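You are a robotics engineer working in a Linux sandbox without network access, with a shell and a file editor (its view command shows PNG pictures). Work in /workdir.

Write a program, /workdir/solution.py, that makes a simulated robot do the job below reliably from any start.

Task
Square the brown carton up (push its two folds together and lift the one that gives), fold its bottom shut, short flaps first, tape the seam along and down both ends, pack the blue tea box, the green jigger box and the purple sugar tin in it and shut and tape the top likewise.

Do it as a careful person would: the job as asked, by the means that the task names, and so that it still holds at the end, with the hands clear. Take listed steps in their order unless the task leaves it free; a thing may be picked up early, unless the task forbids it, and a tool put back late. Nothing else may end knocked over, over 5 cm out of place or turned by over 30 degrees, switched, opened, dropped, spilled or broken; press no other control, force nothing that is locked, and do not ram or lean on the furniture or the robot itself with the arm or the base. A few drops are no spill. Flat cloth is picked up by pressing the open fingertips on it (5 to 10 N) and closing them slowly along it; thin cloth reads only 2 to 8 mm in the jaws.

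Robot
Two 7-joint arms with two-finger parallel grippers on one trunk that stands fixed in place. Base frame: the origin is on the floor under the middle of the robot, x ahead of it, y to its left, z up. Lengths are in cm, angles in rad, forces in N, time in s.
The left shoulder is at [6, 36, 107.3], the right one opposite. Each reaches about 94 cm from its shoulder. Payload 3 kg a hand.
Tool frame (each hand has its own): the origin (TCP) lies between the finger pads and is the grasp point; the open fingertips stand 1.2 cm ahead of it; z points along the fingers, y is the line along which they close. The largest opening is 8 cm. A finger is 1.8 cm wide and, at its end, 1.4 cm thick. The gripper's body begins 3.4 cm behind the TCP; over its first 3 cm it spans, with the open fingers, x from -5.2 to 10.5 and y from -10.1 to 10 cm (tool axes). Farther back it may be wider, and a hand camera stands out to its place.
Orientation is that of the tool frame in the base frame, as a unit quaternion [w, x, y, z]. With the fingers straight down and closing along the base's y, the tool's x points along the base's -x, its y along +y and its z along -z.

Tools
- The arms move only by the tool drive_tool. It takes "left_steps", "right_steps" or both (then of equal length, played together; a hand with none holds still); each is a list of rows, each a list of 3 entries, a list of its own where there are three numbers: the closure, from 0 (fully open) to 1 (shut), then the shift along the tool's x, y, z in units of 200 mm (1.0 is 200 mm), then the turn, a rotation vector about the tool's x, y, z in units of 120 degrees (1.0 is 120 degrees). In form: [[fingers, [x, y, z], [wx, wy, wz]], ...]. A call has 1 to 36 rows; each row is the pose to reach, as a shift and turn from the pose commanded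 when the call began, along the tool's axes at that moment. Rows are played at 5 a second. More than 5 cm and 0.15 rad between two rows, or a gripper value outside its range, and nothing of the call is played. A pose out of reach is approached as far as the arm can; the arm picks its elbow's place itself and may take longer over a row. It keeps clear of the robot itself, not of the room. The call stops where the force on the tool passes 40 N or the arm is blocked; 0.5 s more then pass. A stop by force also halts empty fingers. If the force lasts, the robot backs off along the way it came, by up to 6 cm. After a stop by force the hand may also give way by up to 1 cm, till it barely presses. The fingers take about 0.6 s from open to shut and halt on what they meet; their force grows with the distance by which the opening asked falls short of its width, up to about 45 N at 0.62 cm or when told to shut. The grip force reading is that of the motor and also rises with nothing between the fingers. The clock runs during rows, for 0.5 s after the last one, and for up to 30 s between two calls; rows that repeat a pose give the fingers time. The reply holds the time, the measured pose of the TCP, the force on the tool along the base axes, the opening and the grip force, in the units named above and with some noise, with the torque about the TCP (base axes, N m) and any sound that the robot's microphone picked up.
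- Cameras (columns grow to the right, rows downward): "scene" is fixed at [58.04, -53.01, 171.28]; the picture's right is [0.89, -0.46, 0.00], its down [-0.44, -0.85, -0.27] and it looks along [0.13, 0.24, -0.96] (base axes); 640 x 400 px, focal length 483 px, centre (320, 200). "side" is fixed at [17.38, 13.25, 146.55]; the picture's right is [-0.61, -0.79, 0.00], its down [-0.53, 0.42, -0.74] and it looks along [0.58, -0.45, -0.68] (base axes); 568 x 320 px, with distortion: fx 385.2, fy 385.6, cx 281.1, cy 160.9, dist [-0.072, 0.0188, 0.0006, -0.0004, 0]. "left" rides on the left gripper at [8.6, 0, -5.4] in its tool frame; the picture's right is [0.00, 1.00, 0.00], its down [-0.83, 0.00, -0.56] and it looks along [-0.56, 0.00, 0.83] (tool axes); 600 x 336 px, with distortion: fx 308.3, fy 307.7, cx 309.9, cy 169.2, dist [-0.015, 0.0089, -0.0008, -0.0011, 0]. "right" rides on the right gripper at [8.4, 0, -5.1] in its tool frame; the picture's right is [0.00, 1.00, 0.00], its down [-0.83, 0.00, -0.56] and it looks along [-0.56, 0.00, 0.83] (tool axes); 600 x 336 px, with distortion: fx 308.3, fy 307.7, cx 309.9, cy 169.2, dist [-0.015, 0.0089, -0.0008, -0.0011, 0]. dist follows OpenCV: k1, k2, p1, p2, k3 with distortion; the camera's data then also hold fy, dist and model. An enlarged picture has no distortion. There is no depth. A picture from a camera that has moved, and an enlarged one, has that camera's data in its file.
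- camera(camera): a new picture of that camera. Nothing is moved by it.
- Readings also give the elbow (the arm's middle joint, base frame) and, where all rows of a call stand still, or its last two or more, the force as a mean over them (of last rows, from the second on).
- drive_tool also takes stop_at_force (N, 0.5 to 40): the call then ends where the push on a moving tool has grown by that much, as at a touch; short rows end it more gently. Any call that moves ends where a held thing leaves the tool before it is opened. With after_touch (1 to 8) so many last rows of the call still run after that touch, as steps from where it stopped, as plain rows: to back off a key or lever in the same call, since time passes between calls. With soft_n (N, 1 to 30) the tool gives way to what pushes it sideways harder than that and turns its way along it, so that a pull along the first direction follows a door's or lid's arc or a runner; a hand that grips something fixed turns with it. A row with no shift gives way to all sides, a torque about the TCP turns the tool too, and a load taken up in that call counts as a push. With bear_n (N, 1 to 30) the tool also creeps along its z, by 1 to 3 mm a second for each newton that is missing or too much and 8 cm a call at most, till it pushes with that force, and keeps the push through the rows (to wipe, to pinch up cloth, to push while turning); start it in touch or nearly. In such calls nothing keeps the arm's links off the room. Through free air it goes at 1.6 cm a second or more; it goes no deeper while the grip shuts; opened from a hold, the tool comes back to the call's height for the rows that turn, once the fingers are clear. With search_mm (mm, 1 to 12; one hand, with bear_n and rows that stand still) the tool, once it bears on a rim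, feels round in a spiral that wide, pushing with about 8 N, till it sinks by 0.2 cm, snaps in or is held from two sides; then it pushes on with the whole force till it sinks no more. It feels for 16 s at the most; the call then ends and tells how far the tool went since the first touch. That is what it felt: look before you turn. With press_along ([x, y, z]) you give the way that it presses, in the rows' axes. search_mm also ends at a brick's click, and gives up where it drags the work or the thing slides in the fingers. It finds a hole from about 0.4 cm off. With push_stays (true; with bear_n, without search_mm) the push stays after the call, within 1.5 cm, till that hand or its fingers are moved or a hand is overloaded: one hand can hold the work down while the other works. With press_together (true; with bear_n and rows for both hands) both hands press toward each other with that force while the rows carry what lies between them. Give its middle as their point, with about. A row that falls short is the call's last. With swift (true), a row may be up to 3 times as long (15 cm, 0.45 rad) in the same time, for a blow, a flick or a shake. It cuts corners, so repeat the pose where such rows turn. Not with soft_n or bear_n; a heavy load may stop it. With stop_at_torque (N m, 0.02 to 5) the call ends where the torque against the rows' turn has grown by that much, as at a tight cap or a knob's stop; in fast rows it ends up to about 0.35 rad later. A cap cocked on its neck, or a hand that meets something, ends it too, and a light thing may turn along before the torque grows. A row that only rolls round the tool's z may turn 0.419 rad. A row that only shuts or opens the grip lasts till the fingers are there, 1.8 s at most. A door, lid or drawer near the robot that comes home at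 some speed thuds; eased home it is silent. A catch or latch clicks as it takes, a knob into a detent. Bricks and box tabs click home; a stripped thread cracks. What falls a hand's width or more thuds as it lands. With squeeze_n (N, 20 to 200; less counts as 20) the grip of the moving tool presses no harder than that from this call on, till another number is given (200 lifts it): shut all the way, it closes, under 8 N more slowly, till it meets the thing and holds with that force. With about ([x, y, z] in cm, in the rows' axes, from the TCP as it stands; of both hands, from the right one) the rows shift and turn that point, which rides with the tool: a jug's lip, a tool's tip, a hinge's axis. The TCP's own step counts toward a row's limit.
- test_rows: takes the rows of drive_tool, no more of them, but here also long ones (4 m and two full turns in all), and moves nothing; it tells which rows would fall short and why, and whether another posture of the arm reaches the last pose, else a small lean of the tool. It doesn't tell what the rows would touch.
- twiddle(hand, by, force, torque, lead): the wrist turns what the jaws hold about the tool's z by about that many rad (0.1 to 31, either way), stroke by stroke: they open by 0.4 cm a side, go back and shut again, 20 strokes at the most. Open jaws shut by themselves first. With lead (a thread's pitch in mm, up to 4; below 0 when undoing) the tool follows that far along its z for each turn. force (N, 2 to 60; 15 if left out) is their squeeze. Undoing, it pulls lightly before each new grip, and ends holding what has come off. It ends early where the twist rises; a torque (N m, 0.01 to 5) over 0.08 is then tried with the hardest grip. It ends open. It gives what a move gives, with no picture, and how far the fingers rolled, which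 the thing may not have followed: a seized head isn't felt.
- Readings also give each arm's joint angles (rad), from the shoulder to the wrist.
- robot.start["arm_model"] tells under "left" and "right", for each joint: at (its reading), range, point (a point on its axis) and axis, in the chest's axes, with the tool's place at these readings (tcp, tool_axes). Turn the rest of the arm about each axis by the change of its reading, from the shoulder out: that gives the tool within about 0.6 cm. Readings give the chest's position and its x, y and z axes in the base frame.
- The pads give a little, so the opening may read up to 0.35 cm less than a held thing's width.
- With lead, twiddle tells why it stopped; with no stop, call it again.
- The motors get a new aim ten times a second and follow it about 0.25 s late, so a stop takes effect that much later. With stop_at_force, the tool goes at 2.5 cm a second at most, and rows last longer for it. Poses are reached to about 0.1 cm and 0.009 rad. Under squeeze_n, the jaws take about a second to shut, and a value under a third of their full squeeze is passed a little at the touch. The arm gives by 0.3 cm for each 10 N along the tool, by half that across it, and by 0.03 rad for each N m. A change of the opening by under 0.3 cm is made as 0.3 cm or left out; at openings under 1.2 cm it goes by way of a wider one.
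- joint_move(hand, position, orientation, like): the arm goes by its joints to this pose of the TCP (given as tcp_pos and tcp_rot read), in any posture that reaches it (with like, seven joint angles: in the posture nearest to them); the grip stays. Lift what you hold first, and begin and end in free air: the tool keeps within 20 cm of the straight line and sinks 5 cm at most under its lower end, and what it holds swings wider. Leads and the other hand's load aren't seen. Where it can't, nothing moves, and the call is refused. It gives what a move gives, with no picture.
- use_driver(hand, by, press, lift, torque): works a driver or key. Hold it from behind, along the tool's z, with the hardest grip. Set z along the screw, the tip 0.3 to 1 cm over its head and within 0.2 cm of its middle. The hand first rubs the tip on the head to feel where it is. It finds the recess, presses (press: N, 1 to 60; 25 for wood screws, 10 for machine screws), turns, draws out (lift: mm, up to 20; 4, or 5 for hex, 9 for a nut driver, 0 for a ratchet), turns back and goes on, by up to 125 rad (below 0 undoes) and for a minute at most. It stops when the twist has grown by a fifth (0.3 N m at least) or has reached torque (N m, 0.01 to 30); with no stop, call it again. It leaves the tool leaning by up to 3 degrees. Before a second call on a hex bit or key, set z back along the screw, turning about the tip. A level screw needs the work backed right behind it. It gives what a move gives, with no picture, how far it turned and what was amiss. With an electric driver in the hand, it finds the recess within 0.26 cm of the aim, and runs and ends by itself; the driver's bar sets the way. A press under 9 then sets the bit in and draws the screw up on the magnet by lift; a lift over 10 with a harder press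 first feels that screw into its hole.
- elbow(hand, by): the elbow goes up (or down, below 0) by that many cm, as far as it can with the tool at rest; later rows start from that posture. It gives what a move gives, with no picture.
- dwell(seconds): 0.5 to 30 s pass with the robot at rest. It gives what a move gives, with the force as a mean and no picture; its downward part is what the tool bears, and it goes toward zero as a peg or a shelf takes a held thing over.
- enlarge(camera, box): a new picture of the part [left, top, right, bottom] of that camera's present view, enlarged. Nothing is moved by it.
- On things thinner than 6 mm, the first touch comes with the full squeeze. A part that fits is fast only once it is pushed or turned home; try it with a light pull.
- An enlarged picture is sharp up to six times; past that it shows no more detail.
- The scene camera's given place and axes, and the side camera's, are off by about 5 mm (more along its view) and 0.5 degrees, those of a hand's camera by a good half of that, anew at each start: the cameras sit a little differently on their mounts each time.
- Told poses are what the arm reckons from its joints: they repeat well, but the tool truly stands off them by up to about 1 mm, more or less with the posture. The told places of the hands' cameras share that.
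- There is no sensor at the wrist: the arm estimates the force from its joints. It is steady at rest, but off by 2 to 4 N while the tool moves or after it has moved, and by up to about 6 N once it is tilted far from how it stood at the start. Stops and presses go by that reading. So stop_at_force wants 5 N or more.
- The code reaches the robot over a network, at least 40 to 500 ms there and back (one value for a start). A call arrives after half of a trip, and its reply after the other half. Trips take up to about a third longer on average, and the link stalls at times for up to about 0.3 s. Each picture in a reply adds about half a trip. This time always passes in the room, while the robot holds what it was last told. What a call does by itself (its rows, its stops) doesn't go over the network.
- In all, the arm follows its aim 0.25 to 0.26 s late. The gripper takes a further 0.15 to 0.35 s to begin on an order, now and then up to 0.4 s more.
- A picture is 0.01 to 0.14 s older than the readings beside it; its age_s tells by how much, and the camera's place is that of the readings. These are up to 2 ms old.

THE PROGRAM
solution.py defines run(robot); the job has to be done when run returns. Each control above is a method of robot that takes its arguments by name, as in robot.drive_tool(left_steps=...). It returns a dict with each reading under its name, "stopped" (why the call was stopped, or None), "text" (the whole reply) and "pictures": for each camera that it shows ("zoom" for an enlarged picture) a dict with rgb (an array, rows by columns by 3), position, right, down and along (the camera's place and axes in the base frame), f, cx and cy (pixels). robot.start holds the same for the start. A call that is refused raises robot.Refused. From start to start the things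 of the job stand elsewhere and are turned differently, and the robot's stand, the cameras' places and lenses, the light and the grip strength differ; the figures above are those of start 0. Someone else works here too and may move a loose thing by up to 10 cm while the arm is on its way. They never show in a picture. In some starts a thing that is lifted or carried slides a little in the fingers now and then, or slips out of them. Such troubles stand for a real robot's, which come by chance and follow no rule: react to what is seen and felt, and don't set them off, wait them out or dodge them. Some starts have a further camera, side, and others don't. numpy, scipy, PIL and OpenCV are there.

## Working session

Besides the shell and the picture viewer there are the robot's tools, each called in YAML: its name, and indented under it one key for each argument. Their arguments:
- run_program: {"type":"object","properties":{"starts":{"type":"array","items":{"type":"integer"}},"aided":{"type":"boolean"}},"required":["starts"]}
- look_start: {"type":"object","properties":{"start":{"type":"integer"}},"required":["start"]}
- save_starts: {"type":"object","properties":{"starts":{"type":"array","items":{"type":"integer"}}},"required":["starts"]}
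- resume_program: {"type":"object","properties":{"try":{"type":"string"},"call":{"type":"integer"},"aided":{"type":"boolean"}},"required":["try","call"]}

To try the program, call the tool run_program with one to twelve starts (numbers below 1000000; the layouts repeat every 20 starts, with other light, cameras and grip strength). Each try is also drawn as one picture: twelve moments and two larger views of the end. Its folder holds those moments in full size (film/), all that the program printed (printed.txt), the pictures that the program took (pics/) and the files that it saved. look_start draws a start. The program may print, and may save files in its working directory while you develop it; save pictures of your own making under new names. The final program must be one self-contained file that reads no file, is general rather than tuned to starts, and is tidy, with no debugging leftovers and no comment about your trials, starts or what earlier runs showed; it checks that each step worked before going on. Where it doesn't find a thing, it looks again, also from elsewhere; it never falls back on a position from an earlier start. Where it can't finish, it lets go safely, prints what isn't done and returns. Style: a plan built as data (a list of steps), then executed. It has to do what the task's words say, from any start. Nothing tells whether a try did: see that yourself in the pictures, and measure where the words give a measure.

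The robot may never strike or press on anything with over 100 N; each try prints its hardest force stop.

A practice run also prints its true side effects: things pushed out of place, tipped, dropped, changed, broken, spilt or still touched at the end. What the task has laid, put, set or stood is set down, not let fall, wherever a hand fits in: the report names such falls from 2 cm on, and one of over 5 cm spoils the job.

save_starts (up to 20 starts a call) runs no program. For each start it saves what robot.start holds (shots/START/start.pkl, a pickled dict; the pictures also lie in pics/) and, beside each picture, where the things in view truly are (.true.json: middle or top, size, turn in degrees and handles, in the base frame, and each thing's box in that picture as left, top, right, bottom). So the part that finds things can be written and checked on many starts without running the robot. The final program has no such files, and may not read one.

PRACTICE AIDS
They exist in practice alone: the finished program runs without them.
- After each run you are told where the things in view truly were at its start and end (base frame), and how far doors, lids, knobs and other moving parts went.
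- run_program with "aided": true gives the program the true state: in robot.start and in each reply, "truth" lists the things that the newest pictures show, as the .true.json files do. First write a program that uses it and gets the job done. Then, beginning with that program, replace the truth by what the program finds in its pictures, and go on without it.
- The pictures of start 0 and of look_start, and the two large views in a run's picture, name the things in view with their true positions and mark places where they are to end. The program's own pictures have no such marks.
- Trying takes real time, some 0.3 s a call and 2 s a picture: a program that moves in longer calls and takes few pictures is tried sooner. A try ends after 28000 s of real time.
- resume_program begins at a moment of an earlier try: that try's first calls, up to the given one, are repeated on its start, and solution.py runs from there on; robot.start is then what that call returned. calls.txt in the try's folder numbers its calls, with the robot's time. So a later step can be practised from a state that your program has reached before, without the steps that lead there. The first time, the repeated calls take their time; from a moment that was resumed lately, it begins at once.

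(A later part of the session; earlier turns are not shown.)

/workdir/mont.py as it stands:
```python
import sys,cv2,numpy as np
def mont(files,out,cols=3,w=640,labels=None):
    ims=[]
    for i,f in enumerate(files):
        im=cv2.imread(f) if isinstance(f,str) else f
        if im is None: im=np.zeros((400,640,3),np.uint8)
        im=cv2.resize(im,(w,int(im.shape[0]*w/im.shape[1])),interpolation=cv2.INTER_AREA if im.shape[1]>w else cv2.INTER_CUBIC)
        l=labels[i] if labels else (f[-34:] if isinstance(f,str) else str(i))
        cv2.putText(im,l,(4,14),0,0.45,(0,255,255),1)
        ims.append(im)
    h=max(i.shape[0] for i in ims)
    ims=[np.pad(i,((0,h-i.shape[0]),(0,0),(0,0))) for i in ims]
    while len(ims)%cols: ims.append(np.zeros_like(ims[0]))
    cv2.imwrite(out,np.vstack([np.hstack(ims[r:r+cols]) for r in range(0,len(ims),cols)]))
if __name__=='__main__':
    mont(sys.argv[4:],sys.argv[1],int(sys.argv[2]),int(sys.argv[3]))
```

run_program:
  starts: [60,61,64,65,66,67,68,71,75,77,78,79]
  aided: true

```text
start 60: the program ran to its end; ended at 1376 s after 684 calls; force stops 0; side effects: none; picture: runs/078_start60/film.png
truly, at the start (base frame, cm): blue tea box middle [61.9, -17.6, 76.1], turned 49.0 degrees; brown carton inside top [73.2, -33.3, 80.8], turned -153.0 degrees; green jigger box middle [68.7, 5.0, 76.1], turned -145.0 degrees; purple sugar tin middle [86.6, -13.1, 76.0], turned 132.0 degrees; brown carton right bottom flap middle [57.3, -37.4, 74.4], turned to -0.0 degrees (shut 90.0, open 0.0); brown carton back bottom flap middle [59.8, -35.7, 75.0], turned to 0.0 degrees (shut 90.0, open 0.0); brown carton right wall middle [60.9, -44.5, 74.4], turned to 2.0 degrees (shut 90.0, open 0.0); brown carton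 back wall middle [63.6, -43.2, 75.0], turned to 178.0 degrees (shut 90.0, open 0.0); brown carton right top flap middle [64.5, -51.7, 74.4], turned to -0.0 degrees (shut 90.0, open 0.0); brown carton back top flap middle [67.4, -50.7, 75.0], turned to 0.0 degrees (shut 90.0, open 0.0); brown carton front bottom flap middle [71.4, -29.8, 74.2], turned to 0.0 degrees (shut 90.0, open 0.0); brown carton left bottom flap middle [74.3, -28.8, 74.8], turned to 0.0 degrees (shut 90.0, open 0.0); brown carton left wall middle [77.9, -35.9, 74.8], turned to 2.0 degrees (shut 90.0, open 0.0); brown carton front top flap middle [79.0, -44.8, 74.2], turned to 0.0 degrees (shut 90.0, open 0.0); brown carton left top flap middle [81.5, -43.1, 74.8], turned to 0.0 degrees (shut 90.0, open 0.0)
truly, at the end (base frame, cm): brown carton middle [64.9, -15.4, 79.2], turned 161.0 degrees
truly, parts that move: brown carton right bottom flap turns from 90 (shut) to 0 (open) degrees: -0 at the start, -0 to 148.6 on the way, 89.6 at the end; brown carton back bottom flap turns from 90 (shut) to 0 (open) degrees: 0 at the start, 0 to 90.4 on the way, 90 at the end; brown carton right wall turns from 90 (shut) to 0 (open) degrees: 2 at the start, 2 to 135 on the way, 87.1 at the end; brown carton back wall turns from 90 (shut) to 0 (open) degrees: 178 at the start, 45 to 178 on the way, 92.9 at the end; brown carton right top flap turns from 90 (shut) to 0 (open) degrees: -0 at the start, -105.9 to 140.6 on the way, 90 at the end; brown carton back top flap turns from 90 (shut) to 0 (open) degrees: 0 at the start, -128.2 to 90.4 on the way, 90.3 at the end; brown carton front bottom flap turns from 90 (shut) to 0 (open) degrees: 0 at the start, 0 to 90.4 on the way, 90 at the end; brown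 carton left bottom flap turns from 90 (shut) to 0 (open) degrees: 0 at the start, 0 to 148.2 on the way, 89.6 at the end
step 1 call 70 ['hover', 'rise', 'play', 'need']
set the things aside: a move was stopped: stopped in row 2 (left hand): the held thing left the tool; the commanded pose is now the measured one
letting go: the purple sugar tin is not in the fingers
step 14 call 439 ['approach', 'rise', 'play', 'need']
pack the green jigger box: a move was stopped: stopped in row 1 (left hand): the held thing left the tool; the commanded pose is now the measured one
letting go: the green jigger box is not in the fingers
step 15 call 499 ['approach', 'rise', 'play', 'need']
pack the purple sugar tin: a move was stopped: stopped in row 4 (left hand): the held thing left the tool; the commanded pose is now the measured one
letting go: the purple sugar tin is not in the fingers
ALL DONE t=1332
carton 66.29 -9.1 -19.4

start 61: the program ran to its end; ended at 1136 s after 601 calls; force stops 0; side effects: purple sugar tin was let fall 2 cm into its place; picture: runs/078_start61/film.png
truly, at the start (base frame, cm): brown carton middle [72.6, -27.7, 74.2], turned -95.0 degrees; blue tea box middle [85.3, 4.4, 76.1], turned 179.0 degrees; brown carton inside top [68.1, -27.3, 80.8], turned -95.0 degrees; green jigger box middle [80.6, -7.7, 76.1], turned 87.0 degrees; purple sugar tin middle [57.9, -9.8, 76.0], turned 96.0 degrees; brown carton back bottom flap middle [63.0, -39.9, 75.0], turned to 0.0 degrees (shut 90.0, open 0.0); brown carton front bottom flap middle [64.2, -26.9, 74.2], turned to 0.0 degrees (shut 90.0, open 0.0); brown carton left bottom flap middle [64.9, -24.0, 74.8], turned to 0.0 degrees (shut 90.0, open 0.0); brown carton back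 wall middle [71.3, -40.6, 75.0], turned to 178.0 degrees (shut 90.0, open 0.0); brown carton right wall middle [71.1, -43.7, 74.4], turned to 2.0 degrees (shut 90.0, open 0.0); brown carton left wall middle [72.9, -24.7, 74.8], turned to 2.0 degrees (shut 90.0, open 0.0); brown carton back top flap middle [79.7, -41.4, 75.0], turned to 0.0 degrees (shut 90.0, open 0.0); brown carton front top flap middle [80.9, -28.5, 74.2], turned to 0.0 degrees (shut 90.0, open 0.0); brown carton left top flap middle [80.8, -25.5, 74.8], turned to 0.0 degrees (shut 90.0, open 0.0)
truly, at the end (base frame, cm): brown carton middle [63.9, -15.8, 79.2], turned 159.0 degrees
truly, parts that move: brown carton back bottom flap turns from 90 (shut) to 0 (open) degrees: 0 at the start, 0 to 90.4 on the way, 90 at the end; brown carton front bottom flap turns from 90 (shut) to 0 (open) degrees: 0 at the start, -0.1 to 90.4 on the way, 90 at the end; brown carton left bottom flap turns from 90 (shut) to 0 (open) degrees: 0 at the start, 0 to 150.6 on the way, 89.7 at the end; brown carton back wall turns from 90 (shut) to 0 (open) degrees: 178 at the start, 45 to 178 on the way, 92.8 at the end; brown carton right wall turns from 90 (shut) to 0 (open) degrees: 2 at the start, 2 to 135 on the way, 87.2 at the end; brown carton left wall turns from 90 (shut) to 0 (open) degrees: 2 at the start, 2 to 135 on the way, 87.2 at the end; brown carton back top flap turns from 90 (shut) to 0 (open) degrees: 0 at the start, -128.8 to 90.4 on the way, 90.4 at the end; brown carton front top flap turns from 90 (shut) to 0 (open) degrees: 0 at the start, -129.8 to 90.5 on the way, 90.3 at the end
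ALL DONE t=1104
carton 65.81 -9.27 -21.0

start 64: the program ran to its end; ended at 1113 s after 570 calls; force stops 0; side effects: purple sugar tin was let fall 2 cm into its place; picture: runs/078_start64/film.png
truly, at the start (base frame, cm): brown carton middle [78.0, -22.6, 74.2], turned -117.0 degrees; blue tea box middle [64.0, 3.1, 76.1], turned -93.0 degrees; brown carton inside top [74.0, -20.6, 80.8], turned -117.0 degrees; green jigger box middle [76.9, 7.6, 76.1], turned -71.0 degrees; purple sugar tin middle [87.8, 2.7, 76.0], turned -83.0 degrees; brown carton back bottom flap middle [64.7, -30.5, 75.0], turned to 0.0 degrees (shut 90.0, open 0.0); brown carton right bottom flap middle [63.7, -33.3, 74.4], turned to -0.0 degrees (shut 90.0, open 0.0); brown carton right wall middle [70.9, -36.9, 74.4], turned to 2.0 degrees (shut 90.0, open 0.0); brown carton back wall middle [72.2, -34.2, 75.0], turned to 178.0 degrees (shut 90.0, open 0.0); brown carton front bottom flap middle [70.5, -18.8, 74.2], turned to 0.0 degrees (shut 90.0, open 0.0); brown carton left bottom flap middle [72.2, -16.3, 74.8], turned to 0.0 degrees (shut 90.0, open 0.0); brown carton back top flap middle [79.7, -38.0, 75.0], turned to 0.0 degrees (shut 90.0, open 0.0); brown carton left wall middle [79.4, -19.9, 74.8], turned to 2.0 degrees (shut 90.0, open 0.0)
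truly, at the end (base frame, cm): brown carton middle [64.4, -15.5, 79.2], turned 159.0 degrees
truly, parts that move: brown carton back bottom flap turns from 90 (shut) to 0 (open) degrees: 0 at the start, 0 to 90.4 on the way, 90 at the end; brown carton right bottom flap turns from 90 (shut) to 0 (open) degrees: -0 at the start, -0 to 150.9 on the way, 89.7 at the end; brown carton right wall turns from 90 (shut) to 0 (open) degrees: 2 at the start, 2 to 135 on the way, 87.1 at the end; brown carton back wall turns from 90 (shut) to 0 (open) degrees: 178 at the start, 45 to 178 on the way, 92.9 at the end; brown carton front bottom flap turns from 90 (shut) to 0 (open) degrees: 0 at the start, -0.2 to 90.4 on the way, 90 at the end; brown carton left bottom flap turns from 90 (shut) to 0 (open) degrees: 0 at the start, 0 to 147.9 on the way, 89.6 at the end; brown carton back top flap turns from 90 (shut) to 0 (open) degrees: 0 at the start, -125 to 90.4 on the way, 90.4 at the end; brown carton left wall turns from 90 (shut) to 0 (open) degrees: 2 at the start, 2 to 135 on the way, 87.1 at the end
ALL DONE t=1078
carton 66.58 -9.22 -21.3

start 65: the program ran to its end; ended at 982 s after 634 calls; force stops 0; side effects: purple sugar tin was let fall 2 cm into its place; picture: runs/078_start65/film.png
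truly, at the start (base frame, cm): brown carton middle [72.1, -28.5, 74.2], turned -100.0 degrees; blue tea box middle [65.9, -5.7, 76.1], turned 112.0 degrees; brown carton inside top [67.7, -27.7, 80.8], turned -100.0 degrees; green jigger box middle [86.4, -13.1, 76.1], turned -57.0 degrees; purple sugar tin middle [80.1, -0.3, 76.0], turned 7.0 degrees; brown carton back bottom flap middle [61.6, -39.8, 75.0], turned to 0.0 degrees (shut 90.0, open 0.0); brown carton back wall middle [69.9, -41.3, 75.0], turned to 178.0 degrees (shut 90.0, open 0.0); brown carton front bottom flap middle [63.8, -27.0, 74.2], turned to 0.0 degrees (shut 90.0, open 0.0); brown carton left bottom flap middle [64.7, -24.1, 74.8], turned to 0.0 degrees (shut 90.0, open 0.0); brown carton back top flap middle [78.1, -42.7, 75.0], turned to 0.0 degrees (shut 90.0, open 0.0); brown carton left wall middle [72.6, -25.5, 74.8], turned to 2.0 degrees (shut 90.0, open 0.0)
truly, at the end (base frame, cm): brown carton middle [65.1, -15.9, 79.2], turned 160.0 degrees
truly, parts that move: brown carton back bottom flap turns from 90 (shut) to 0 (open) degrees: 0 at the start, 0 to 90.4 on the way, 90 at the end; brown carton back wall turns from 90 (shut) to 0 (open) degrees: 178 at the start, 45 to 178 on the way, 92.9 at the end; brown carton front bottom flap turns from 90 (shut) to 0 (open) degrees: 0 at the start, 0 to 90.4 on the way, 90 at the end; brown carton left bottom flap turns from 90 (shut) to 0 (open) degrees: 0 at the start, 0 to 150.4 on the way, 89.6 at the end; brown carton back top flap turns from 90 (shut) to 0 (open) degrees: 0 at the start, -128.1 to 90.5 on the way, 90.4 at the end; brown carton left wall turns from 90 (shut) to 0 (open) degrees: 2 at the start, 2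 to 135 on the way, 87.1 at the end; brown carton left top flap turns from 90 (shut) to 0 (open) degrees: 0 at the start, -108.9 to 154.3 on the way, 93.4 at the end; brown carton front top flap turns from 90 (shut) to 0 (open) degrees: 0 at the start, -132.1 to 90.5 on the way, 90.3 at the end
step 7 call 251 ['tape_seam', 'lay_tape', 'need']
tape the bottom: the tape gun has slid in the fingers
ALL DONE t=954
carton 67.03 -9.43 -19.6

start 66: the program ran to its end; ended at 1407 s after 784 calls; force stops 0; side effects: none; picture: runs/078_start66/film.png
truly, at the start (base frame, cm): brown carton middle [75.1, -32.2, 74.2], turned -116.0 degrees; blue tea box middle [81.9, 7.1, 76.1], turned -48.0 degrees; brown carton inside top [71.1, -30.3, 80.8], turned -116.0 degrees; green jigger box middle [68.1, 13.1, 76.1], turned 0.0 degrees; purple sugar tin middle [78.8, -9.4, 76.0], turned -179.0 degrees; brown carton back bottom flap middle [61.9, -40.4, 75.0], turned to 0.0 degrees (shut 90.0, open 0.0); brown carton front bottom flap middle [67.5, -28.6, 74.2], turned to 0.0 degrees (shut 90.0, open 0.0); brown carton right bottom flap middle [61.0, -43.2, 74.4], turned to -0.0 degrees (shut 90.0, open 0.0); brown carton left bottom flap middle [69.2, -26.1, 74.8], turned to 0.0 degrees (shut 90.0, open 0.0); brown carton back wall middle [69.5, -44.0, 75.0], turned to 178.0 degrees (shut 90.0, open 0.0); brown carton left wall middle [76.4, -29.5, 74.8], turned to 2.0 degrees (shut 90.0, open 0.0); brown carton back top flap middle [77.0, -47.6, 75.0], turned to 0.0 degrees (shut 90.0, open 0.0)
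truly, at the end (base frame, cm): brown carton middle [64.1, -16.1, 79.2], turned 159.0 degrees
truly, parts that move: brown carton back bottom flap turns from 90 (shut) to 0 (open) degrees: 0 at the start, 0 to 90.4 on the way, 90 at the end; brown carton front bottom flap turns from 90 (shut) to 0 (open) degrees: 0 at the start, 0 to 90.4 on the way, 90 at the end; brown carton right bottom flap turns from 90 (shut) to 0 (open) degrees: -0 at the start, -0 to 150.1 on the way, 89.7 at the end; brown carton left bottom flap turns from 90 (shut) to 0 (open) degrees: 0 at the start, 0 to 147.5 on the way, 89.7 at the end; brown carton back wall turns from 90 (shut) to 0 (open) degrees: 178 at the start, 45 to 178 on the way, 92.9 at the end; brown carton left wall turns from 90 (shut) to 0 (open) degrees: 2 at the start, 2 to 135 on the way, 87.1 at the end; brown carton back top flap turns from 90 (shut) to 0 (open) degrees: 0 at the start, -123.3 to 90.4 on the way, 90.4 at the end; brown carton right wall turns from 90 (shut) to 0 (open) degrees: 2 at the start, 2 to 135 on the way, 87.1 at the end
step 1 call 41 ['hover', 'go', 'play', 'need']
set the things aside: a move was stopped: stopped in row 3 (left hand): the held thing left the tool; the commanded pose is now the measured one
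letting go: the blue tea box is not in the fingers
step 19 call 558 ['lay_tape', 'roll', 'play', 'need']
tape the top: a move was stopped: stopped in row 7 (right hand): the held thing left the tool; the commanded pose is now the measured one
ALL DONE t=1382
carton 65.61 -9.73 -22.9

start 67: the program ran to its end; ended at 954 s after 584 calls; force stops 0; side effects: purple sugar tin was let fall 2 cm into its place; picture: runs/078_start67/film.png
truly, at the start (base frame, cm): brown carton middle [65.2, -26.4, 74.2], turned -83.0 degrees; blue tea box middle [75.6, -5.7, 76.1], turned 95.0 degrees; brown carton inside top [60.8, -27.0, 80.8], turned -83.0 degrees; green jigger box middle [76.8, 15.2, 76.1], turned 19.0 degrees; purple sugar tin middle [66.3, 5.7, 76.0], turned 94.0 degrees; brown carton front bottom flap middle [56.9, -27.5, 74.2], turned to 0.0 degrees (shut 90.0, open 0.0); brown carton left bottom flap middle [56.9, -24.5, 74.8], turned to 0.0 degrees (shut 90.0, open 0.0); brown carton back bottom flap middle [58.6, -40.4, 75.0], turned to 0.0 degrees (shut 90.0, open 0.0); brown carton left wall middle [64.9, -23.4, 74.8], turned to 2.0 degrees (shut 90.0, open 0.0); brown carton back wall middle [66.9, -39.3, 75.0], turned to 178.0 degrees (shut 90.0, open 0.0); brown carton left top flap middle [72.8, -22.4, 74.8], turned to 0.0 degrees (shut 90.0, open 0.0); brown carton front top flap middle [73.6, -25.3, 74.2], turned to 0.0 degrees (shut 90.0, open 0.0); brown carton back top flap middle [75.2, -38.2, 75.0], turned to 0.0 degrees (shut 90.0, open 0.0)
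truly, at the end (base frame, cm): brown carton middle [64.3, -16.2, 79.2], turned 160.0 degrees; brown carton front top flap middle [65.5, -13.1, 84.3], turned to 90.3 degrees (shut 90.0, open 0.0)
truly, parts that move: brown carton front bottom flap turns from 90 (shut) to 0 (open) degrees: 0 at the start, -0.1 to 90.4 on the way, 90 at the end; brown carton left bottom flap turns from 90 (shut) to 0 (open) degrees: 0 at the start, 0 to 150.4 on the way, 89.7 at the end; brown carton back bottom flap turns from 90 (shut) to 0 (open) degrees: 0 at the start, 0 to 90.4 on the way, 90 at the end; brown carton left wall turns from 90 (shut) to 0 (open) degrees: 2 at the start, 2 to 135 on the way, 87.1 at the end; brown carton back wall turns from 90 (shut) to 0 (open) degrees: 178 at the start, 45 to 178 on the way, 92.9 at the end; brown carton left top flap turns from 90 (shut) to 0 (open) degrees: 0 at the start, -103.9 to 154.1 on the way, 93.2 at the end; brown carton front top flap turns from 90 (shut) to 0 (open) degrees: 0 at the start, -129 to 90.4 on the way, 90.3 at the end; brown carton back top flap turns from 90 (shut) to 0 (open) degrees: 0 at the start, -127.7 to 90.4 on the way, 90.4 at the end
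step 2 call 100 ['square_up', 'need']
square the carton up: the folds do not give
ALL DONE t=926
carton 66.27 -10.0 -21.6

start 68: the program ran to its end; ended at 905 s after 576 calls; force stops 0; side effects: purple sugar tin was let fall 2 cm into its place; picture: runs/078_start68/film.png
truly, at the start (base frame, cm): brown carton middle [76.7, -31.5, 74.2], turned -109.0 degrees; blue tea box middle [60.1, 6.9, 76.1], turned 59.0 degrees; brown carton inside top [72.5, -30.0, 80.8], turned -109.0 degrees; green jigger box middle [87.5, 4.1, 76.1], turned -60.0 degrees; purple sugar tin middle [73.9, -13.9, 76.0], turned 4.0 degrees; brown carton back bottom flap middle [64.5, -41.0, 75.0], turned to 0.0 degrees (shut 90.0, open 0.0); brown carton right bottom flap middle [63.9, -44.0, 74.4], turned to -0.0 degrees (shut 90.0, open 0.0); brown carton back wall middle [72.4, -43.7, 75.0], turned to 178.0 degrees (shut 90.0, open 0.0); brown carton front bottom flap middle [68.8, -28.7, 74.2], turned to 0.0 degrees (shut 90.0, open 0.0); brown carton left bottom flap middle [70.2, -26.0, 74.8], turned to 0.0 degrees (shut 90.0, open 0.0); brown carton back top flap middle [80.4, -46.5, 75.0], turned to 0.0 degrees (shut 90.0, open 0.0); brown carton left wall middle [77.7, -28.6, 74.8], turned to 2.0 degrees (shut 90.0, open 0.0); teal tape gun middle [75.0, -65.1, 76.9], turned 10.0 degrees
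truly, at the end (base frame, cm): brown carton middle [64.0, -15.6, 79.2], turned 159.0 degrees
truly, parts that move: brown carton back bottom flap turns from 90 (shut) to 0 (open) degrees: 0 at the start, 0 to 90.4 on the way, 90 at the end; brown carton right bottom flap turns from 90 (shut) to 0 (open) degrees: -0 at the start, -0 to 149.9 on the way, 89.7 at the end; brown carton back wall turns from 90 (shut) to 0 (open) degrees: 178 at the start, 45 to 178 on the way, 93 at the end; brown carton front bottom flap turns from 90 (shut) to 0 (open) degrees: 0 at the start, -0.3 to 90.4 on the way, 90 at the end; brown carton left bottom flap turns from 90 (shut) to 0 (open) degrees: 0 at the start, 0 to 149.7 on the way, 89.7 at the end; brown carton back top flap turns from 90 (shut) to 0 (open) degrees: 0 at the start, -127.3 to 90.4 on the way, 90.4 at the end; brown carton left wall turns from 90 (shut) to 0 (open) degrees: 2 at the start, 2 to 135 on the way, 87 at the end; brown carton left top flap turns from 90 (shut) to 0 (open) degrees: 0 at the start, -105.2 to 157.5 on the way, 95.4 at the end
ALL DONE t=880
carton 65.64 -9.27 -22.1

start 71: the program ran to its end; ended at 596 s after 313 calls; force stops 0; side effects: none; picture: runs/078_start71/film.png
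truly, at the start (base frame, cm): brown carton middle [68.4, -25.7, 74.2], turned 47.0 degrees; blue tea box middle [66.3, -1.5, 76.1], turned 49.0 degrees; brown carton inside top [71.7, -28.7, 80.8], turned 47.0 degrees; green jigger box middle [72.6, 16.7, 76.1], turned -67.0 degrees; purple sugar tin middle [83.6, 6.4, 76.0], turned -66.0 degrees; brown carton left top flap middle [60.5, -22.5, 74.8], turned to 0.0 degrees (shut 90.0, open 0.0); brown carton front top flap middle [62.2, -20.0, 74.2], turned to 0.0 degrees (shut 90.0, open 0.0); brown carton left wall middle [66.4, -27.9, 74.8], turned to 2.0 degrees (shut 90.0, open 0.0); brown carton left bottom flap middle [72.3, -33.3, 74.8], turned to 0.0 degrees (shut 90.0, open 0.0); brown carton front bottom flap middle [74.6, -31.4, 74.2], turned to 0.0 degrees (shut 90.0, open 0.0); brown carton back top flap middle [71.0, -10.5, 75.0], turned to 0.0 degrees (shut 90.0, open 0.0); brown carton right top flap middle [73.3, -8.5, 74.4], turned to -0.0 degrees (shut 90.0, open 0.0); brown carton back wall middle [77.2, -16.1, 75.0], turned to 178.0 degrees (shut 90.0, open 0.0)
truly, at the end (base frame, cm): brown carton middle [64.3, -15.3, 85.6], turned -20.0 degrees; blue tea box middle [80.0, 25.1, 76.1], turned 90.0 degrees; brown carton inside top [66.6, -9.1, 90.1], turned -20.0 degrees; green jigger box middle [60.0, 25.0, 76.1], turned -90.0 degrees; purple sugar tin middle [70.0, 24.9, 76.0], turned 24.0 degrees; brown carton front bottom flap middle [65.2, -12.8, 92.7], turned to 53.1 degrees (shut 90.0, open 0.0); brown carton left wall middle [57.8, -5.8, 85.6], turned to 87.0 degrees (shut 90.0, open 0.0); brown carton left bottom flap middle [60.9, -7.1, 90.3], turned to 90.2 degrees (shut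 90.0, open 0.0); brown carton back bottom flap middle [68.6, -5.5, 92.7], turned to 53.0 degrees (shut 90.0, open 0.0)
truly, parts that move: brown carton left top flap turns from 90 (shut) to 0 (open) degrees: 0 at the start, 0 to 0.5 on the way, 0.4 at the end; brown carton front top flap turns from 90 (shut) to 0 (open) degrees: 0 at the start, -0.1 to 0.9 on the way, 0.9 at the end; brown carton left wall turns from 90 (shut) to 0 (open) degrees: 2 at the start, 2 to 135 on the way, 87 at the end; brown carton left bottom flap turns from 90 (shut) to 0 (open) degrees: 0 at the start, 0 to 149 on the way, 90.2 at the end; brown carton front bottom flap turns from 90 (shut) to 0 (open) degrees: 0 at the start, -0.1 to 90.4 on the way, 53.1 at the end; brown carton back top flap turns from 90 (shut) to 0 (open) degrees: 0 at the start, 0 to 0.7 on the way, 0.3 at the end; brown carton right top flap turns from 90 (shut) to 0 (open) degrees: -0 at the start, -0.1 to -0 on the way, -0 at the end; brown carton back wall turns from 90 (shut) to 0 (open) degrees: 178 at the start, 45 to 178 on the way, 93 at the end
step 7 call 258 ['lay_tape', 'roll', 'play', 'need']
tape the bottom: a move was stopped: stopped in row 10 (right hand): the held thing left the tool; the commanded pose is now the measured one
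step 7 call 273 ['pull_gun', 'go', 'play', 'need']
tape the bottom: an arm fell short of its aim
step 7 call 287 ['pull_gun', 'go', 'play', 'need']
tape the bottom: an arm fell short of its aim
step 7 call 301 ['pull_gun', 'go', 'play', 'need']
tape the bottom: an arm fell short of its aim
GAVE UP at 7
carton 66.44 -8.99 -20.3

start 75: the program ran to its end; ended at 768 s after 453 calls; force stops 0; side effects: none; picture: runs/078_start75/film.png
truly, at the start (base frame, cm): brown carton middle [73.8, -23.4, 74.2], turned -97.0 degrees; blue tea box middle [77.0, -6.0, 76.1], turned -69.0 degrees; brown carton inside top [69.3, -22.8, 80.8], turned -97.0 degrees; green jigger box middle [88.0, -5.9, 76.1], turned 106.0 degrees; purple sugar tin middle [81.1, 13.5, 76.0], turned -109.0 degrees; brown carton back bottom flap middle [63.8, -35.2, 75.0], turned to 0.0 degrees (shut 90.0, open 0.0); brown carton right bottom flap middle [63.8, -38.2, 74.4], turned to -0.0 degrees (shut 90.0, open 0.0); brown carton back wall middle [72.1, -36.2, 75.0], turned to 178.0 degrees (shut 90.0, open 0.0); brown carton right wall middle [71.7, -39.3, 74.4], turned to 2.0 degrees (shut 90.0, open 0.0); brown carton front bottom flap middle [65.4, -22.3, 74.2], turned to 0.0 degrees (shut 90.0, open 0.0); brown carton left bottom flap middle [66.2, -19.4, 74.8], turned to 0.0 degrees (shut 90.0, open 0.0); brown carton back top flap middle [80.4, -37.3, 75.0], turned to 0.0 degrees (shut 90.0, open 0.0); brown carton left wall middle [74.1, -20.4, 74.8], turned to 2.0 degrees (shut 90.0, open 0.0); brown carton front top flap middle [82.1, -24.4, 74.2], turned to 0.0 degrees (shut 90.0, open 0.0); brown carton left top flap middle [82.1, -21.4, 74.8], turned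 to 0.0 degrees (shut 90.0, open 0.0); teal tape gun middle [85.0, -60.1, 76.9], turned 10.0 degrees
truly, at the end (base frame, cm): brown carton middle [69.1, -12.2, 85.6], turned -19.0 degrees; blue tea box middle [83.7, 25.3, 76.1], turned -90.0 degrees; brown carton inside top [71.3, -5.9, 90.1], turned -19.0 degrees; green jigger box middle [74.7, 25.3, 76.1], turned 90.0 degrees; purple sugar tin middle [65.9, 24.8, 76.0], turned -20.0 degrees; brown carton left wall middle [62.5, -2.7, 85.6], turned to 87.0 degrees (shut 90.0, open 0.0); brown carton left bottom flap middle [65.6, -4.0, 90.2], turned to 91.6 degrees (shut 90.0, open 0.0); brown carton back bottom flap middle [73.3, -2.3, 92.7], turned to 53.2 degrees (shut 90.0, open 0.0)
truly, parts that move: brown carton back bottom flap turns from 90 (shut) to 0 (open) degrees: 0 at the start, 0 to 90.4 on the way, 53.2 at the end; brown carton right bottom flap turns from 90 (shut) to 0 (open) degrees: -0 at the start, -0 to 152 on the way, 91.9 at the end; brown carton back wall turns from 90 (shut) to 0 (open) degrees: 178 at the start, 45 to 178 on the way, 93 at the end; brown carton right wall turns from 90 (shut) to 0 (open) degrees: 2 at the start, 2 to 135 on the way, 87 at the end; brown carton front bottom flap turns from 90 (shut) to 0 (open) degrees: 0 at the start, 0 to 90.4 on the way, 53.2 at the end; brown carton left bottom flap turns from 90 (shut) to 0 (open) degrees: 0 at the start, 0 to 151.5 on the way, 91.6 at the end; brown carton back top flap turns from 90 (shut) to 0 (open) degrees: 0 at the start, 0 to 1.4 on the way, 1 at the end; brown carton left wall turns from 90 (shut) to 0 (open) degrees: 2 at the start, 2 to 135 on the way, 87 at the end
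step 1 call 50 ['move_item', 'take', 'descend', 'need']
set the things aside: the fingers met something on the way down to the green jigger box
step 7 call 260 ['tape_seam', 'lay_tape', 'need']
tape the bottom: the tape gun has slid in the fingers
step 7 call 304 ['tape_seam', 'lay_tape', 'need']
tape the bottom: the tape gun has slid in the fingers
step 7 call 348 ['tape_seam', 'lay_tape', 'need']
tape the bottom: the tape gun has slid in the fingers
letting go: a move was stopped: stopped in row 14 (right hand): the held thing left the tool; the commanded pose is now the measured one
step 7 call 429 ['tape_seam', 'lay_tape', 'need']
tape the bottom: the tape gun has slid in the fingers
GAVE UP at 7
carton 71.8 -6.07 -20.7

start 77: the program ran to its end; ended at 876 s after 554 calls; force stops 0; side effects: purple sugar tin was let fall 2 cm into its place; picture: runs/078_start77/film.png
truly, at the start (base frame, cm): brown carton middle [76.9, -24.0, 74.2], turned -84.0 degrees; blue tea box middle [70.4, 6.1, 76.1], turned -34.0 degrees; brown carton inside top [72.5, -24.4, 80.8], turned -84.0 degrees; green jigger box middle [67.0, -6.3, 76.1], turned -176.0 degrees; purple sugar tin middle [81.1, 4.3, 76.0], turned -90.0 degrees; brown carton back bottom flap middle [69.8, -37.7, 75.0], turned to 0.0 degrees (shut 90.0, open 0.0); brown carton front bottom flap middle [68.6, -24.8, 74.2], turned to 0.0 degrees (shut 90.0, open 0.0); brown carton left bottom flap middle [68.7, -21.8, 74.8], turned to 0.0 degrees (shut 90.0, open 0.0); brown carton right bottom flap middle [70.5, -40.7, 74.4], turned to -0.0 degrees (shut 90.0, open 0.0); brown carton back wall middle [78.2, -36.9, 75.0], turned to 178.0 degrees (shut 90.0, open 0.0); brown carton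 left wall middle [76.6, -21.0, 74.8], turned to 2.0 degrees (shut 90.0, open 0.0); brown carton right wall middle [78.5, -40.0, 74.4], turned to 2.0 degrees (shut 90.0, open 0.0)
truly, at the end (base frame, cm): brown carton middle [64.9, -15.6, 79.2], turned 160.0 degrees; blue tea box middle [67.0, -10.7, 76.4], turned -107.0 degrees; brown carton inside top [67.2, -9.3, 74.8], turned 160.0 degrees; green jigger box middle [66.6, -9.4, 80.6], turned -109.0 degrees; brown carton front top flap middle [65.6, -13.7, 86.9], turned to 38.0 degrees (shut 90.0, open 0.0)
truly, parts that move: brown carton back bottom flap turns from 90 (shut) to 0 (open) degrees: 0 at the start, 0 to 90.4 on the way, 90 at the end; brown carton front bottom flap turns from 90 (shut) to 0 (open) degrees: 0 at the start, -0.4 to 90.4 on the way, 90 at the end; brown carton left bottom flap turns from 90 (shut) to 0 (open) degrees: 0 at the start, 0 to 149 on the way, 89.7 at the end; brown carton right bottom flap turns from 90 (shut) to 0 (open) degrees: -0 at the start, -0 to 149.1 on the way, 89.7 at the end; brown carton back wall turns from 90 (shut) to 0 (open) degrees: 178 at the start, 45 to 178 on the way, 92.9 at the end; brown carton left wall turns from 90 (shut) to 0 (open) degrees: 2 at the start, 2 to 135 on the way, 87.1 at the end; brown carton right wall turns from 90 (shut) to 0 (open) degrees: 2 at the start, 2 to 135 on the way, 87.1 at the end; brown carton left top flap turns from 90 (shut) to 0 (open) degrees: 0 at the start, -105.5 to 148 on the way, 89.5 at the end
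step 19 call 514 ['lay_tape', 'roll', 'play', 'need']
tape the top: a move was stopped: stopped in row 10 (right hand): the held thing left the tool; the commanded pose is now the measured one
step 19 call 524 ['hover', 'go', 'play', 'need']
tape the top: an arm fell short of its aim
step 19 call 533 ['hover', 'go', 'play', 'need']
tape the top: an arm fell short of its aim
step 19 call 542 ['hover', 'go', 'play', 'need']
tape the top: an arm fell short of its aim
GAVE UP at 19
carton 66.7 -9.43 -20.7

start 78: the program ran to its end; ended at 1067 s after 625 calls; force stops 0; side effects: none; picture: runs/078_start78/film.png
truly, at the start (base frame, cm): brown carton middle [67.6, -22.3, 74.2], turned -81.0 degrees; blue tea box middle [57.2, 2.2, 76.1], turned -108.0 degrees; brown carton inside top [63.2, -23.0, 80.8], turned -81.0 degrees; green jigger box middle [71.3, -1.7, 76.1], turned 124.0 degrees; purple sugar tin middle [90.4, 8.1, 76.0], turned 51.0 degrees; brown carton back bottom flap middle [61.2, -36.4, 75.0], turned to 0.0 degrees (shut 90.0, open 0.0); brown carton front bottom flap middle [59.3, -23.6, 74.2], turned to 0.0 degrees (shut 90.0, open 0.0); brown carton left bottom flap middle [59.2, -20.5, 74.8], turned to 0.0 degrees (shut 90.0, open 0.0); brown carton back wall middle [69.5, -35.2, 75.0], turned to 178.0 degrees (shut 90.0, open 0.0); brown carton left wall middle [67.1, -19.3, 74.8], turned to 2.0 degrees (shut 90.0, open 0.0); brown carton back top flap middle [77.8, -33.9, 75.0], turned to 0.0 degrees (shut 90.0, open 0.0); brown carton front top flap middle [75.9, -21.1, 74.2], turned to 0.0 degrees (shut 90.0, open 0.0); brown carton left top flap middle [75.0, -18.1, 74.8], turned to 0.0 degrees (shut 90.0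, open 0.0); teal tape gun middle [75.0, -60.1, 76.9], turned 10.0 degrees
truly, at the end (base frame, cm): brown carton middle [64.8, -15.7, 79.2], turned 161.0 degrees
truly, parts that move: brown carton back bottom flap turns from 90 (shut) to 0 (open) degrees: 0 at the start, 0 to 90.4 on the way, 90 at the end; brown carton front bottom flap turns from 90 (shut) to 0 (open) degrees: 0 at the start, -0.4 to 90.4 on the way, 90 at the end; brown carton left bottom flap turns from 90 (shut) to 0 (open) degrees: 0 at the start, 0 to 149 on the way, 89.7 at the end; brown carton back wall turns from 90 (shut) to 0 (open) degrees: 178 at the start, 45 to 178 on the way, 93 at the end; brown carton left wall turns from 90 (shut) to 0 (open) degrees: 2 at the start, 2 to 135 on the way, 87 at the end; brown carton back top flap turns from 90 (shut) to 0 (open) degrees: 0 at the start, -127.3 to 90.4 on the way, 90.1 at the end; brown carton front top flap turns from 90 (shut) to 0 (open) degrees: 0 at the start, -127.9 to 90.4 on the way, 90.3 at the end; brown carton left top flap turns from 90 (shut) to 0 (open) degrees: 0 at the start, -105.2 to 148.5 on the way, 89.9 at the end
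step 1 call 65 ['hover', 'travel', 'play', 'need']
set the things aside: a move was stopped: stopped in row 8 (left hand): the held thing left the tool; the commanded pose is now the measured one
letting go: the green jigger box is not in the fingers
ALL DONE t=1042
carton 66.28 -9.88 -20.2

start 79: the program ran to its end; ended at 600 s after 365 calls; force stops 0; side effects: none; picture: runs/078_start79/film.png
truly, at the start (base frame, cm): brown carton middle [74.8, -17.2, 74.2], turned -140.0 degrees; blue tea box middle [64.1, 7.8, 76.1], turned 117.0 degrees; brown carton inside top [71.9, -13.8, 80.8], turned -140.0 degrees; green jigger box middle [76.0, 5.7, 76.1], turned 40.0 degrees; purple sugar tin middle [89.5, 7.0, 76.0], turned -50.0 degrees; brown carton right bottom flap middle [57.4, -21.4, 74.4], turned to -0.0 degrees (shut 90.0, open 0.0); brown carton back bottom flap middle [59.5, -19.2, 75.0], turned to 0.0 degrees (shut 90.0, open 0.0); brown carton right wall middle [62.6, -27.5, 74.4], turned to 2.0 degrees (shut 90.0, open 0.0); brown carton back wall middle [64.9, -25.6, 75.0], turned to 178.0 degrees (shut 90.0, open 0.0); brown carton right top flap middle [67.8, -33.6, 74.4], turned to -0.0 degrees (shut 90.0, open 0.0); brown carton back top flap middle [70.3, -32.0, 75.0], turned to 0.0 degrees (shut 90.0, open 0.0); brown carton front bottom flap middle [69.4, -10.8, 74.2], turned to 0.0 degrees (shut 90.0, open 0.0); brown carton left bottom flap middle [71.9, -9.1, 74.8], turned to 0.0 degrees (shut 90.0, open 0.0); brown carton left wall middle [77.1, -15.2, 74.8], turned to 2.0 degrees (shut 90.0, open 0.0); brown carton front top flap middle [80.2, -23.5, 74.2], turned to 0.0 degrees (shut 90.0, open 0.0)
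truly, at the end (base frame, cm): brown carton middle [64.4, -14.9, 85.6], turned -20.0 degrees; blue tea box middle [60.0, 25.0, 76.1], turned 90.0 degrees; brown carton inside top [66.7, -8.6, 90.1], turned -20.0 degrees; green jigger box middle [80.0, 25.0, 76.1], turned 90.0 degrees; purple sugar tin middle [69.9, 24.9, 76.0], turned 43.0 degrees; teal tape gun middle [70.0, -49.0, 76.9], turned -24.0 degrees; brown carton front bottom flap middle [65.3, -12.4, 92.7], turned to 53.2 degrees (shut 90.0, open 0.0); brown carton left wall middle [57.9, -5.4, 85.6], turned to 87.0 degrees (shut 90.0, open 0.0); brown carton left bottom flap middle [61.0, -6.7, 90.3], turned to 89.8 degrees (shut 90.0, open 0.0); brown carton back bottom flap middle [68.7, -5.1, 92.7], turned to 53.2 degrees (shut 90.0, open 0.0)
truly, parts that move: brown carton right bottom flap turns from 90 (shut) to 0 (open) degrees: -0 at the start, -0 to 150.3 on the way, 90.9 at the end; brown carton back bottom flap turns from 90 (shut) to 0 (open) degrees: 0 at the start, 0 to 90.4 on the way, 53.2 at the end; brown carton right wall turns from 90 (shut) to 0 (open) degrees: 2 at the start, 2 to 135 on the way, 87 at the end; brown carton back wall turns from 90 (shut) to 0 (open) degrees: 178 at the start, 45 to 178 on the way, 93 at the end; brown carton right top flap turns from 90 (shut) to 0 (open) degrees: -0 at the start, -0.1 to -0 on the way, -0.1 at the end; brown carton back top flap turns from 90 (shut) to 0 (open) degrees: 0 at the start, 0 to 1.2 on the way, 1.1 at the end; brown carton front bottom flap turns from 90 (shut) to 0 (open) degrees: 0 at the start, -0.2 to 90.4 on the way, 53.2 at the end; brown carton left bottom flap turns from 90 (shut) to 0 (open) degrees: 0 at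 the start, 0 to 148.5 on the way, 89.8 at the end
step 1 call 51 ['hover', 'rise', 'play', 'need']
set the things aside: a move was stopped: stopped in row 2 (left hand): the held thing left the tool; the commanded pose is now the measured one
letting go: the green jigger box is not in the fingers
step 7 call 234 ['tape_seam', 'lay_tape', 'need']
tape the bottom: the tape gun has slid in the fingers
step 7 call 280 ['tape_seam', 'lay_tape', 'need']
tape the bottom: the tape gun has slid in the fingers
step 7 call 325 ['tape_seam', 'lay_tape', 'need']
tape the bottom: the tape gun has slid in the fingers
step 7 call 354 ['tape_seam', 'take_gun', 'play', 'need']
tape the bottom: a move was stopped: stopped in row 10 (right hand): the held thing left the tool; the commanded pose is now the measured one
GAVE UP at 7
carton 67.07 -8.68 -19.9
```

```bash
cd /workdir
for s in 60 61 64 65 66 67 68 71 75 77 78 79; do echo "== $s: $(grep seat runs/078_start$s/sight.txt | sed 's/ *#//; s/ seat//' | tr -s ' ' | tr '\n' ' ')"; done
```

```text
== 60: 266 [-0.43 -1.55] 284 [-1.13 -3.04] 306 [-0.64 -2.63] 615 [-0.54 -1.54] 633 [-0.42 -3.11] 654 [-0.25 -2.68] 
== 61: 237 [-0.64 -1.24] 254 [-1.3 -2.8] 275 [-1.27 -2.54] 533 [-0.88 -1.28] 550 [-0.92 -2.63] 571 [-1.01 -2.3 ] 
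== 64: 213 [ 0.48 -0. ] 230 [-0.1 -2.17] 250 [ 0.08 -1.96] 498 [ 0.3 -0.37] 517 [-0.1 -2. ] 538 [ 0.05 -1.75] 
== 65: 234 [ 0.79 -0. ] 251 [-0.65 -1.46] 257 [-0.27 -1.46] 279 [ 0.32 -0.23] 296 [-0. -1.8] 317 [ 0.26 -1.38] 566 [ 0.02 -0. ] 583 [-0.24 -1.63] 604 [ 0.19 -1.17] 
== 66: 243 [ 0.18 -0. ] 261 [-0.24 -1.46] 281 [ 0.04 -1.42] 543 [ 0.09 -0. ] 703 [-0.58 -0.73] 722 [ 0.07 -1.53] 743 [ 0.05 -1.34] 
== 67: 224 [-1.01 -1.51] 240 [-1.62 -2.96] 261 [-1.5 -2.75] 518 [-0.98 -1.48] 534 [-1.33 -3.1 ] 555 [-1.26 -2.89] 
== 68: 229 [-0.6 -0.74] 246 [-1.38 -2.44] 265 [-0.41 -2.17] 510 [-0.5 -0.87] 527 [-0.71 -2.46] 546 [-0.53 -2.21] 
== 71: 242 [-0.48 -1.27] 
== 75: 244 [ 3.59 -0. ] 260 [-0.54 -3.49] 266 [ 1.43 -3.52] 288 [ 3.72 -0. ] 304 [-0.46 -3.46] 310 [ 1.43 -3.49] 332 [ 3.64 -0. ] 348 [-1.22 -3.45] 354 [ 1.4 -3.48] 413 [ 1.77 -2.07] 429 [ 0.32 -3.45] 435 [ 1.38 -3.48] 
== 77: 201 [-0.24 -0.36] 219 [-1. -2.38] 239 [-0.11 -1.95] 498 [-0.02 -0.33] 
== 78: 250 [ 0.26 -0.85] 267 [-0.13 -2.65] 286 [-0.28 -2.28] 548 [ 0.1 -0.92] 565 [-0.04 -2.6 ] 584 [-0.15 -2.17] 
== 79: 217 [-0.48 -1.18] 234 [-3.97 -3.04] 240 [-0.68 -3.07] 262 [-0.33 -1.12] 280 [-3.85 -3. ] 286 [-0.68 -3.02] 308 [-0.55 -1.17] 325 [-2.41 -3.1 ] 331 [-0.64 -3.11] 353 [-0.49 -1.18] 
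```

```bash
cd /workdir && for s in 71 77; do echo "== $s"; grep -n "gun\|TROUBLE" runs/078_start$s/sight.txt | tail -14 | cut -c1-220; done; cat pic.py | head -30; cat log.py
```

```text
== 71
50:  #232 gun 0 (74.75, -60.10, 11.8 deg) [0.61 1.05 0.19 0.00 0.00]    3.8s
51:  #238 gun 0 (75.45, -60.06, 10.5 deg) [0.84 1.05 0.00 0.00 0.00] err +0.4 +0.0 +0 reck -0.3 -0.0 +2  0.3s
55:  TROUBLE 258 Trouble('a move was stopped: stopped in row 10 (right hand): the held thing left the tool; the commanded pose is now the measured one') ['tape_seam', 'lay_tape', 'roll', 'play', 'need']
56:  #266 gun 0 (96.11, -27.94, 107.2 deg) [0.51 0.90 0.58 0.00 0.00]    4.8s
57:  #272 gun 0 (96.87, -28.10, 109.2 deg) [0.83 0.92 0.00 0.00 0.00] err +0.3 +0.0 +1 reck -0.5 +0.2 -1  0.2s
58:  TROUBLE 273 Trouble('an arm fell short of its aim') ['tape_seam', 'take_gun', 'find_gun', 'pull_gun', 'go', 'play', 'need']
59:  #280 gun 0 (96.13, -27.95, 107.2 deg) [0.52 0.90 0.58 0.00 0.00]    4.3s
60:  #286 gun 0 (96.89, -28.11, 109.8 deg) [0.82 0.92 0.00 0.00 0.00] err +0.3 -0.0 +2 reck -0.5 +0.2 -1  0.2s
61:  TROUBLE 287 Trouble('an arm fell short of its aim') ['tape_seam', 'take_gun', 'find_gun', 'pull_gun', 'go', 'play', 'need']
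62:  #294 gun 0 (96.14, -27.93, 107.0 deg) [0.51 0.90 0.59 0.00 0.00]    4.5s
63:  #300 gun 0 (96.84, -28.10, 109.5 deg) [0.82 0.94 0.00 0.00 0.00] err +0.2 +0.0 +2 reck -0.5 +0.2 -1  0.2s
64:  TROUBLE 301 Trouble('an arm fell short of its aim') ['tape_seam', 'take_gun', 'find_gun', 'pull_gun', 'go', 'play', 'need']
== 77
44:  #191 gun 0 (74.65, -64.98, 10.8 deg) [0.62 1.06 0.30 0.00 0.00] err -0.4 +0.1 +1   3.7s
45:  #197 gun 0 (74.49, -65.14, 9.8 deg) [0.88 1.05 0.00 0.00 0.00] err -0.5 -0.0 -0 reck -0.4 +0.1 +1  0.1s
53:8 put the tape gun back (call 254, t=409)
54:  #258 gun 0 (75.27, -64.90, 10.5 deg) [0.80 0.96 0.00 0.00 0.00]    0.1s
108:  #488 gun 0 (75.51, -64.84, 12.0 deg) [0.71 0.97 0.36 0.00 0.00] err -0.4 +0.1 +1 reck -0.6 +0.0 -0  4.2s
109:  #494 gun 0 (75.34, -64.94, 11.0 deg) [0.90 0.53 0.00 0.00 0.00] err -0.6 -0.0 +0 reck -0.4 +0.1 +1  0.2s
113:  TROUBLE 514 Trouble('a move was stopped: stopped in row 10 (right hand): the held thing left the tool; the commanded pose is now the measured one') ['tape_seam', 'lay_tape', 'roll', 'play', 'need']
114:  #521 gun 0 (96.49, -26.97, 94.2 deg) [0.70 0.86 0.49 0.00 0.00]    4.5s
115:  TROUBLE 524 Trouble('an arm fell short of its aim') ['tape_seam', 'take_gun', 'find_gun', 'pull_gun', 'close_in_on_gun', 'close_in', 'approach', 'hover', 'go', 'play', 'need']
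116:  #531 gun 0 (96.55, -27.07, 94.5 deg) [0.71 0.89 0.49 0.00 0.00]    3.9s
117:  TROUBLE 533 Trouble('an arm fell short of its aim') ['tape_seam', 'take_gun', 'find_gun', 'pull_gun', 'close_in_on_gun', 'close_in', 'approach', 'hover', 'go', 'play', 'need']
118:  #540 gun 0 (96.49, -27.07, 94.5 deg) [0.70 0.87 0.49 0.00 0.00]    4.1s
119:  TROUBLE 542 Trouble('an arm fell short of its aim') ['tape_seam', 'take_gun', 'find_gun', 'pull_gun', 'close_in_on_gun', 'close_in', 'approach', 'hover', 'go', 'play', 'need']
"""pic.py [cols=3] [w=600] RUN:CALL:cam ... : the picture of that camera taken last before or at that call"""
import sys, glob, os
from mont import mont
def find(spec):
    run, call, cam = spec.split(':'); d = glob.glob('/workdir/runs/%s*' % run)[0]
    calls = [int(l.split()[0]) for l in open(d + '/calls.txt') if l.split()[-1] in ('camera', 'enlarge') or ' camera' in l and 'refused' not in l]
    files = sorted(f for f in glob.glob(d + '/pics/*.png') if not os.path.basename(f).startswith('000'))
    files.sort(key=lambda f: int(os.path.basename(f).split('_')[0]))
    pairs = list(zip(calls[::-1], files[::-1]))
    return next(f for c, f in pairs if c <= int(call) and cam in f)
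if __name__ == '__main__':
    opt = dict(a.split('=') for a in sys.argv[1:] if '=' in a); specs = [a for a in sys.argv[1:] if '=' not in a]
    mont([find(s) if ':' in s else s for s in specs], 'v/m.png', int(opt.get('cols', 3)), int(opt.get('w', 600)), [s[-22:] for s in specs])
"""log.py RUN from to [q]"""
import sys, json, glob, numpy as np
d = glob.glob('/workdir/runs/%s*' % sys.argv[1])[0]
for j in map(json.loads, open(d + '/log.txt')):
    if int(sys.argv[2]) <= j['n'] <= int(sys.argv[3]):
        hs = [h for h in j['hands'] if h in sys.argv or not ('left' in sys.argv or 'right' in sys.argv)]
        if hs: print(j['n'], '/'.join(j['where'][-3:]), *['| %s %s ' % (h[0], ' '.join('%.1f' % v for v in j[h + '_tcp_pos'])) + ('q ' + ' '.join('%.2f' % v for v in j[h + '_joint angles']) if 'q' in sys.argv else 'F %s w%.2f' % (' '.join('%.0f' % v for v in j[h + '_force']), j[h + '_width'])) for h in hs], j['heard'] or '', (j['stopped'] or '')[:50])
```

```bash
cd /workdir && for s in 60 61 64 65 66 67 68 71 75 77 78 79; do stat -c '%y %n' runs/078_start$s/film.png | cut -c12-19,36-; done; for s in 71 77; do python3 log.py 078_start$s $([ $s = 71 ] && echo 241 259 || echo 497 515) right; done; python3 pic.py 078_start71:266:scene 078_start71:272:right 078_start77:521:scene 078_start71:256:scene cols=2 w=700
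```

```text
00:00:00 runs/078_start60/film.png
00:00:00 runs/078_start61/film.png
00:00:00 runs/078_start64/film.png
00:00:00 runs/078_start65/film.png
00:00:00 runs/078_start66/film.png
00:00:00 runs/078_start67/film.png
00:00:00 runs/078_start68/film.png
00:00:00 runs/078_start71/film.png
00:00:00 runs/078_start75/film.png
00:00:00 runs/078_start77/film.png
00:00:00 runs/078_start78/film.png
00:00:00 runs/078_start79/film.png
241 take_gun/grip_handle/jaws | r 71.7 -62.5 76.9 F -1 0 1 w2.19  
243 tape_seam/take_gun | r 68.0 -45.7 114.7 F 2 2 -6 w2.19  
258 tape_seam/lay_tape/roll | r 79.6 -21.8 111.4 F 2 2 0 w0.00 thud stopped in row 10 (right hand): the held thing lef
497 take_gun/grip_handle/jaws | r 71.5 -67.3 76.9 F 1 0 1 w2.21  
499 tape_seam/take_gun | r 68.0 -45.7 114.7 F 1 -2 -4 w2.21  
514 tape_seam/lay_tape/roll | r 80.1 -21.7 106.3 F 2 -2 0 w0.00 thud stopped in row 10 (right hand): the held thing lef
```

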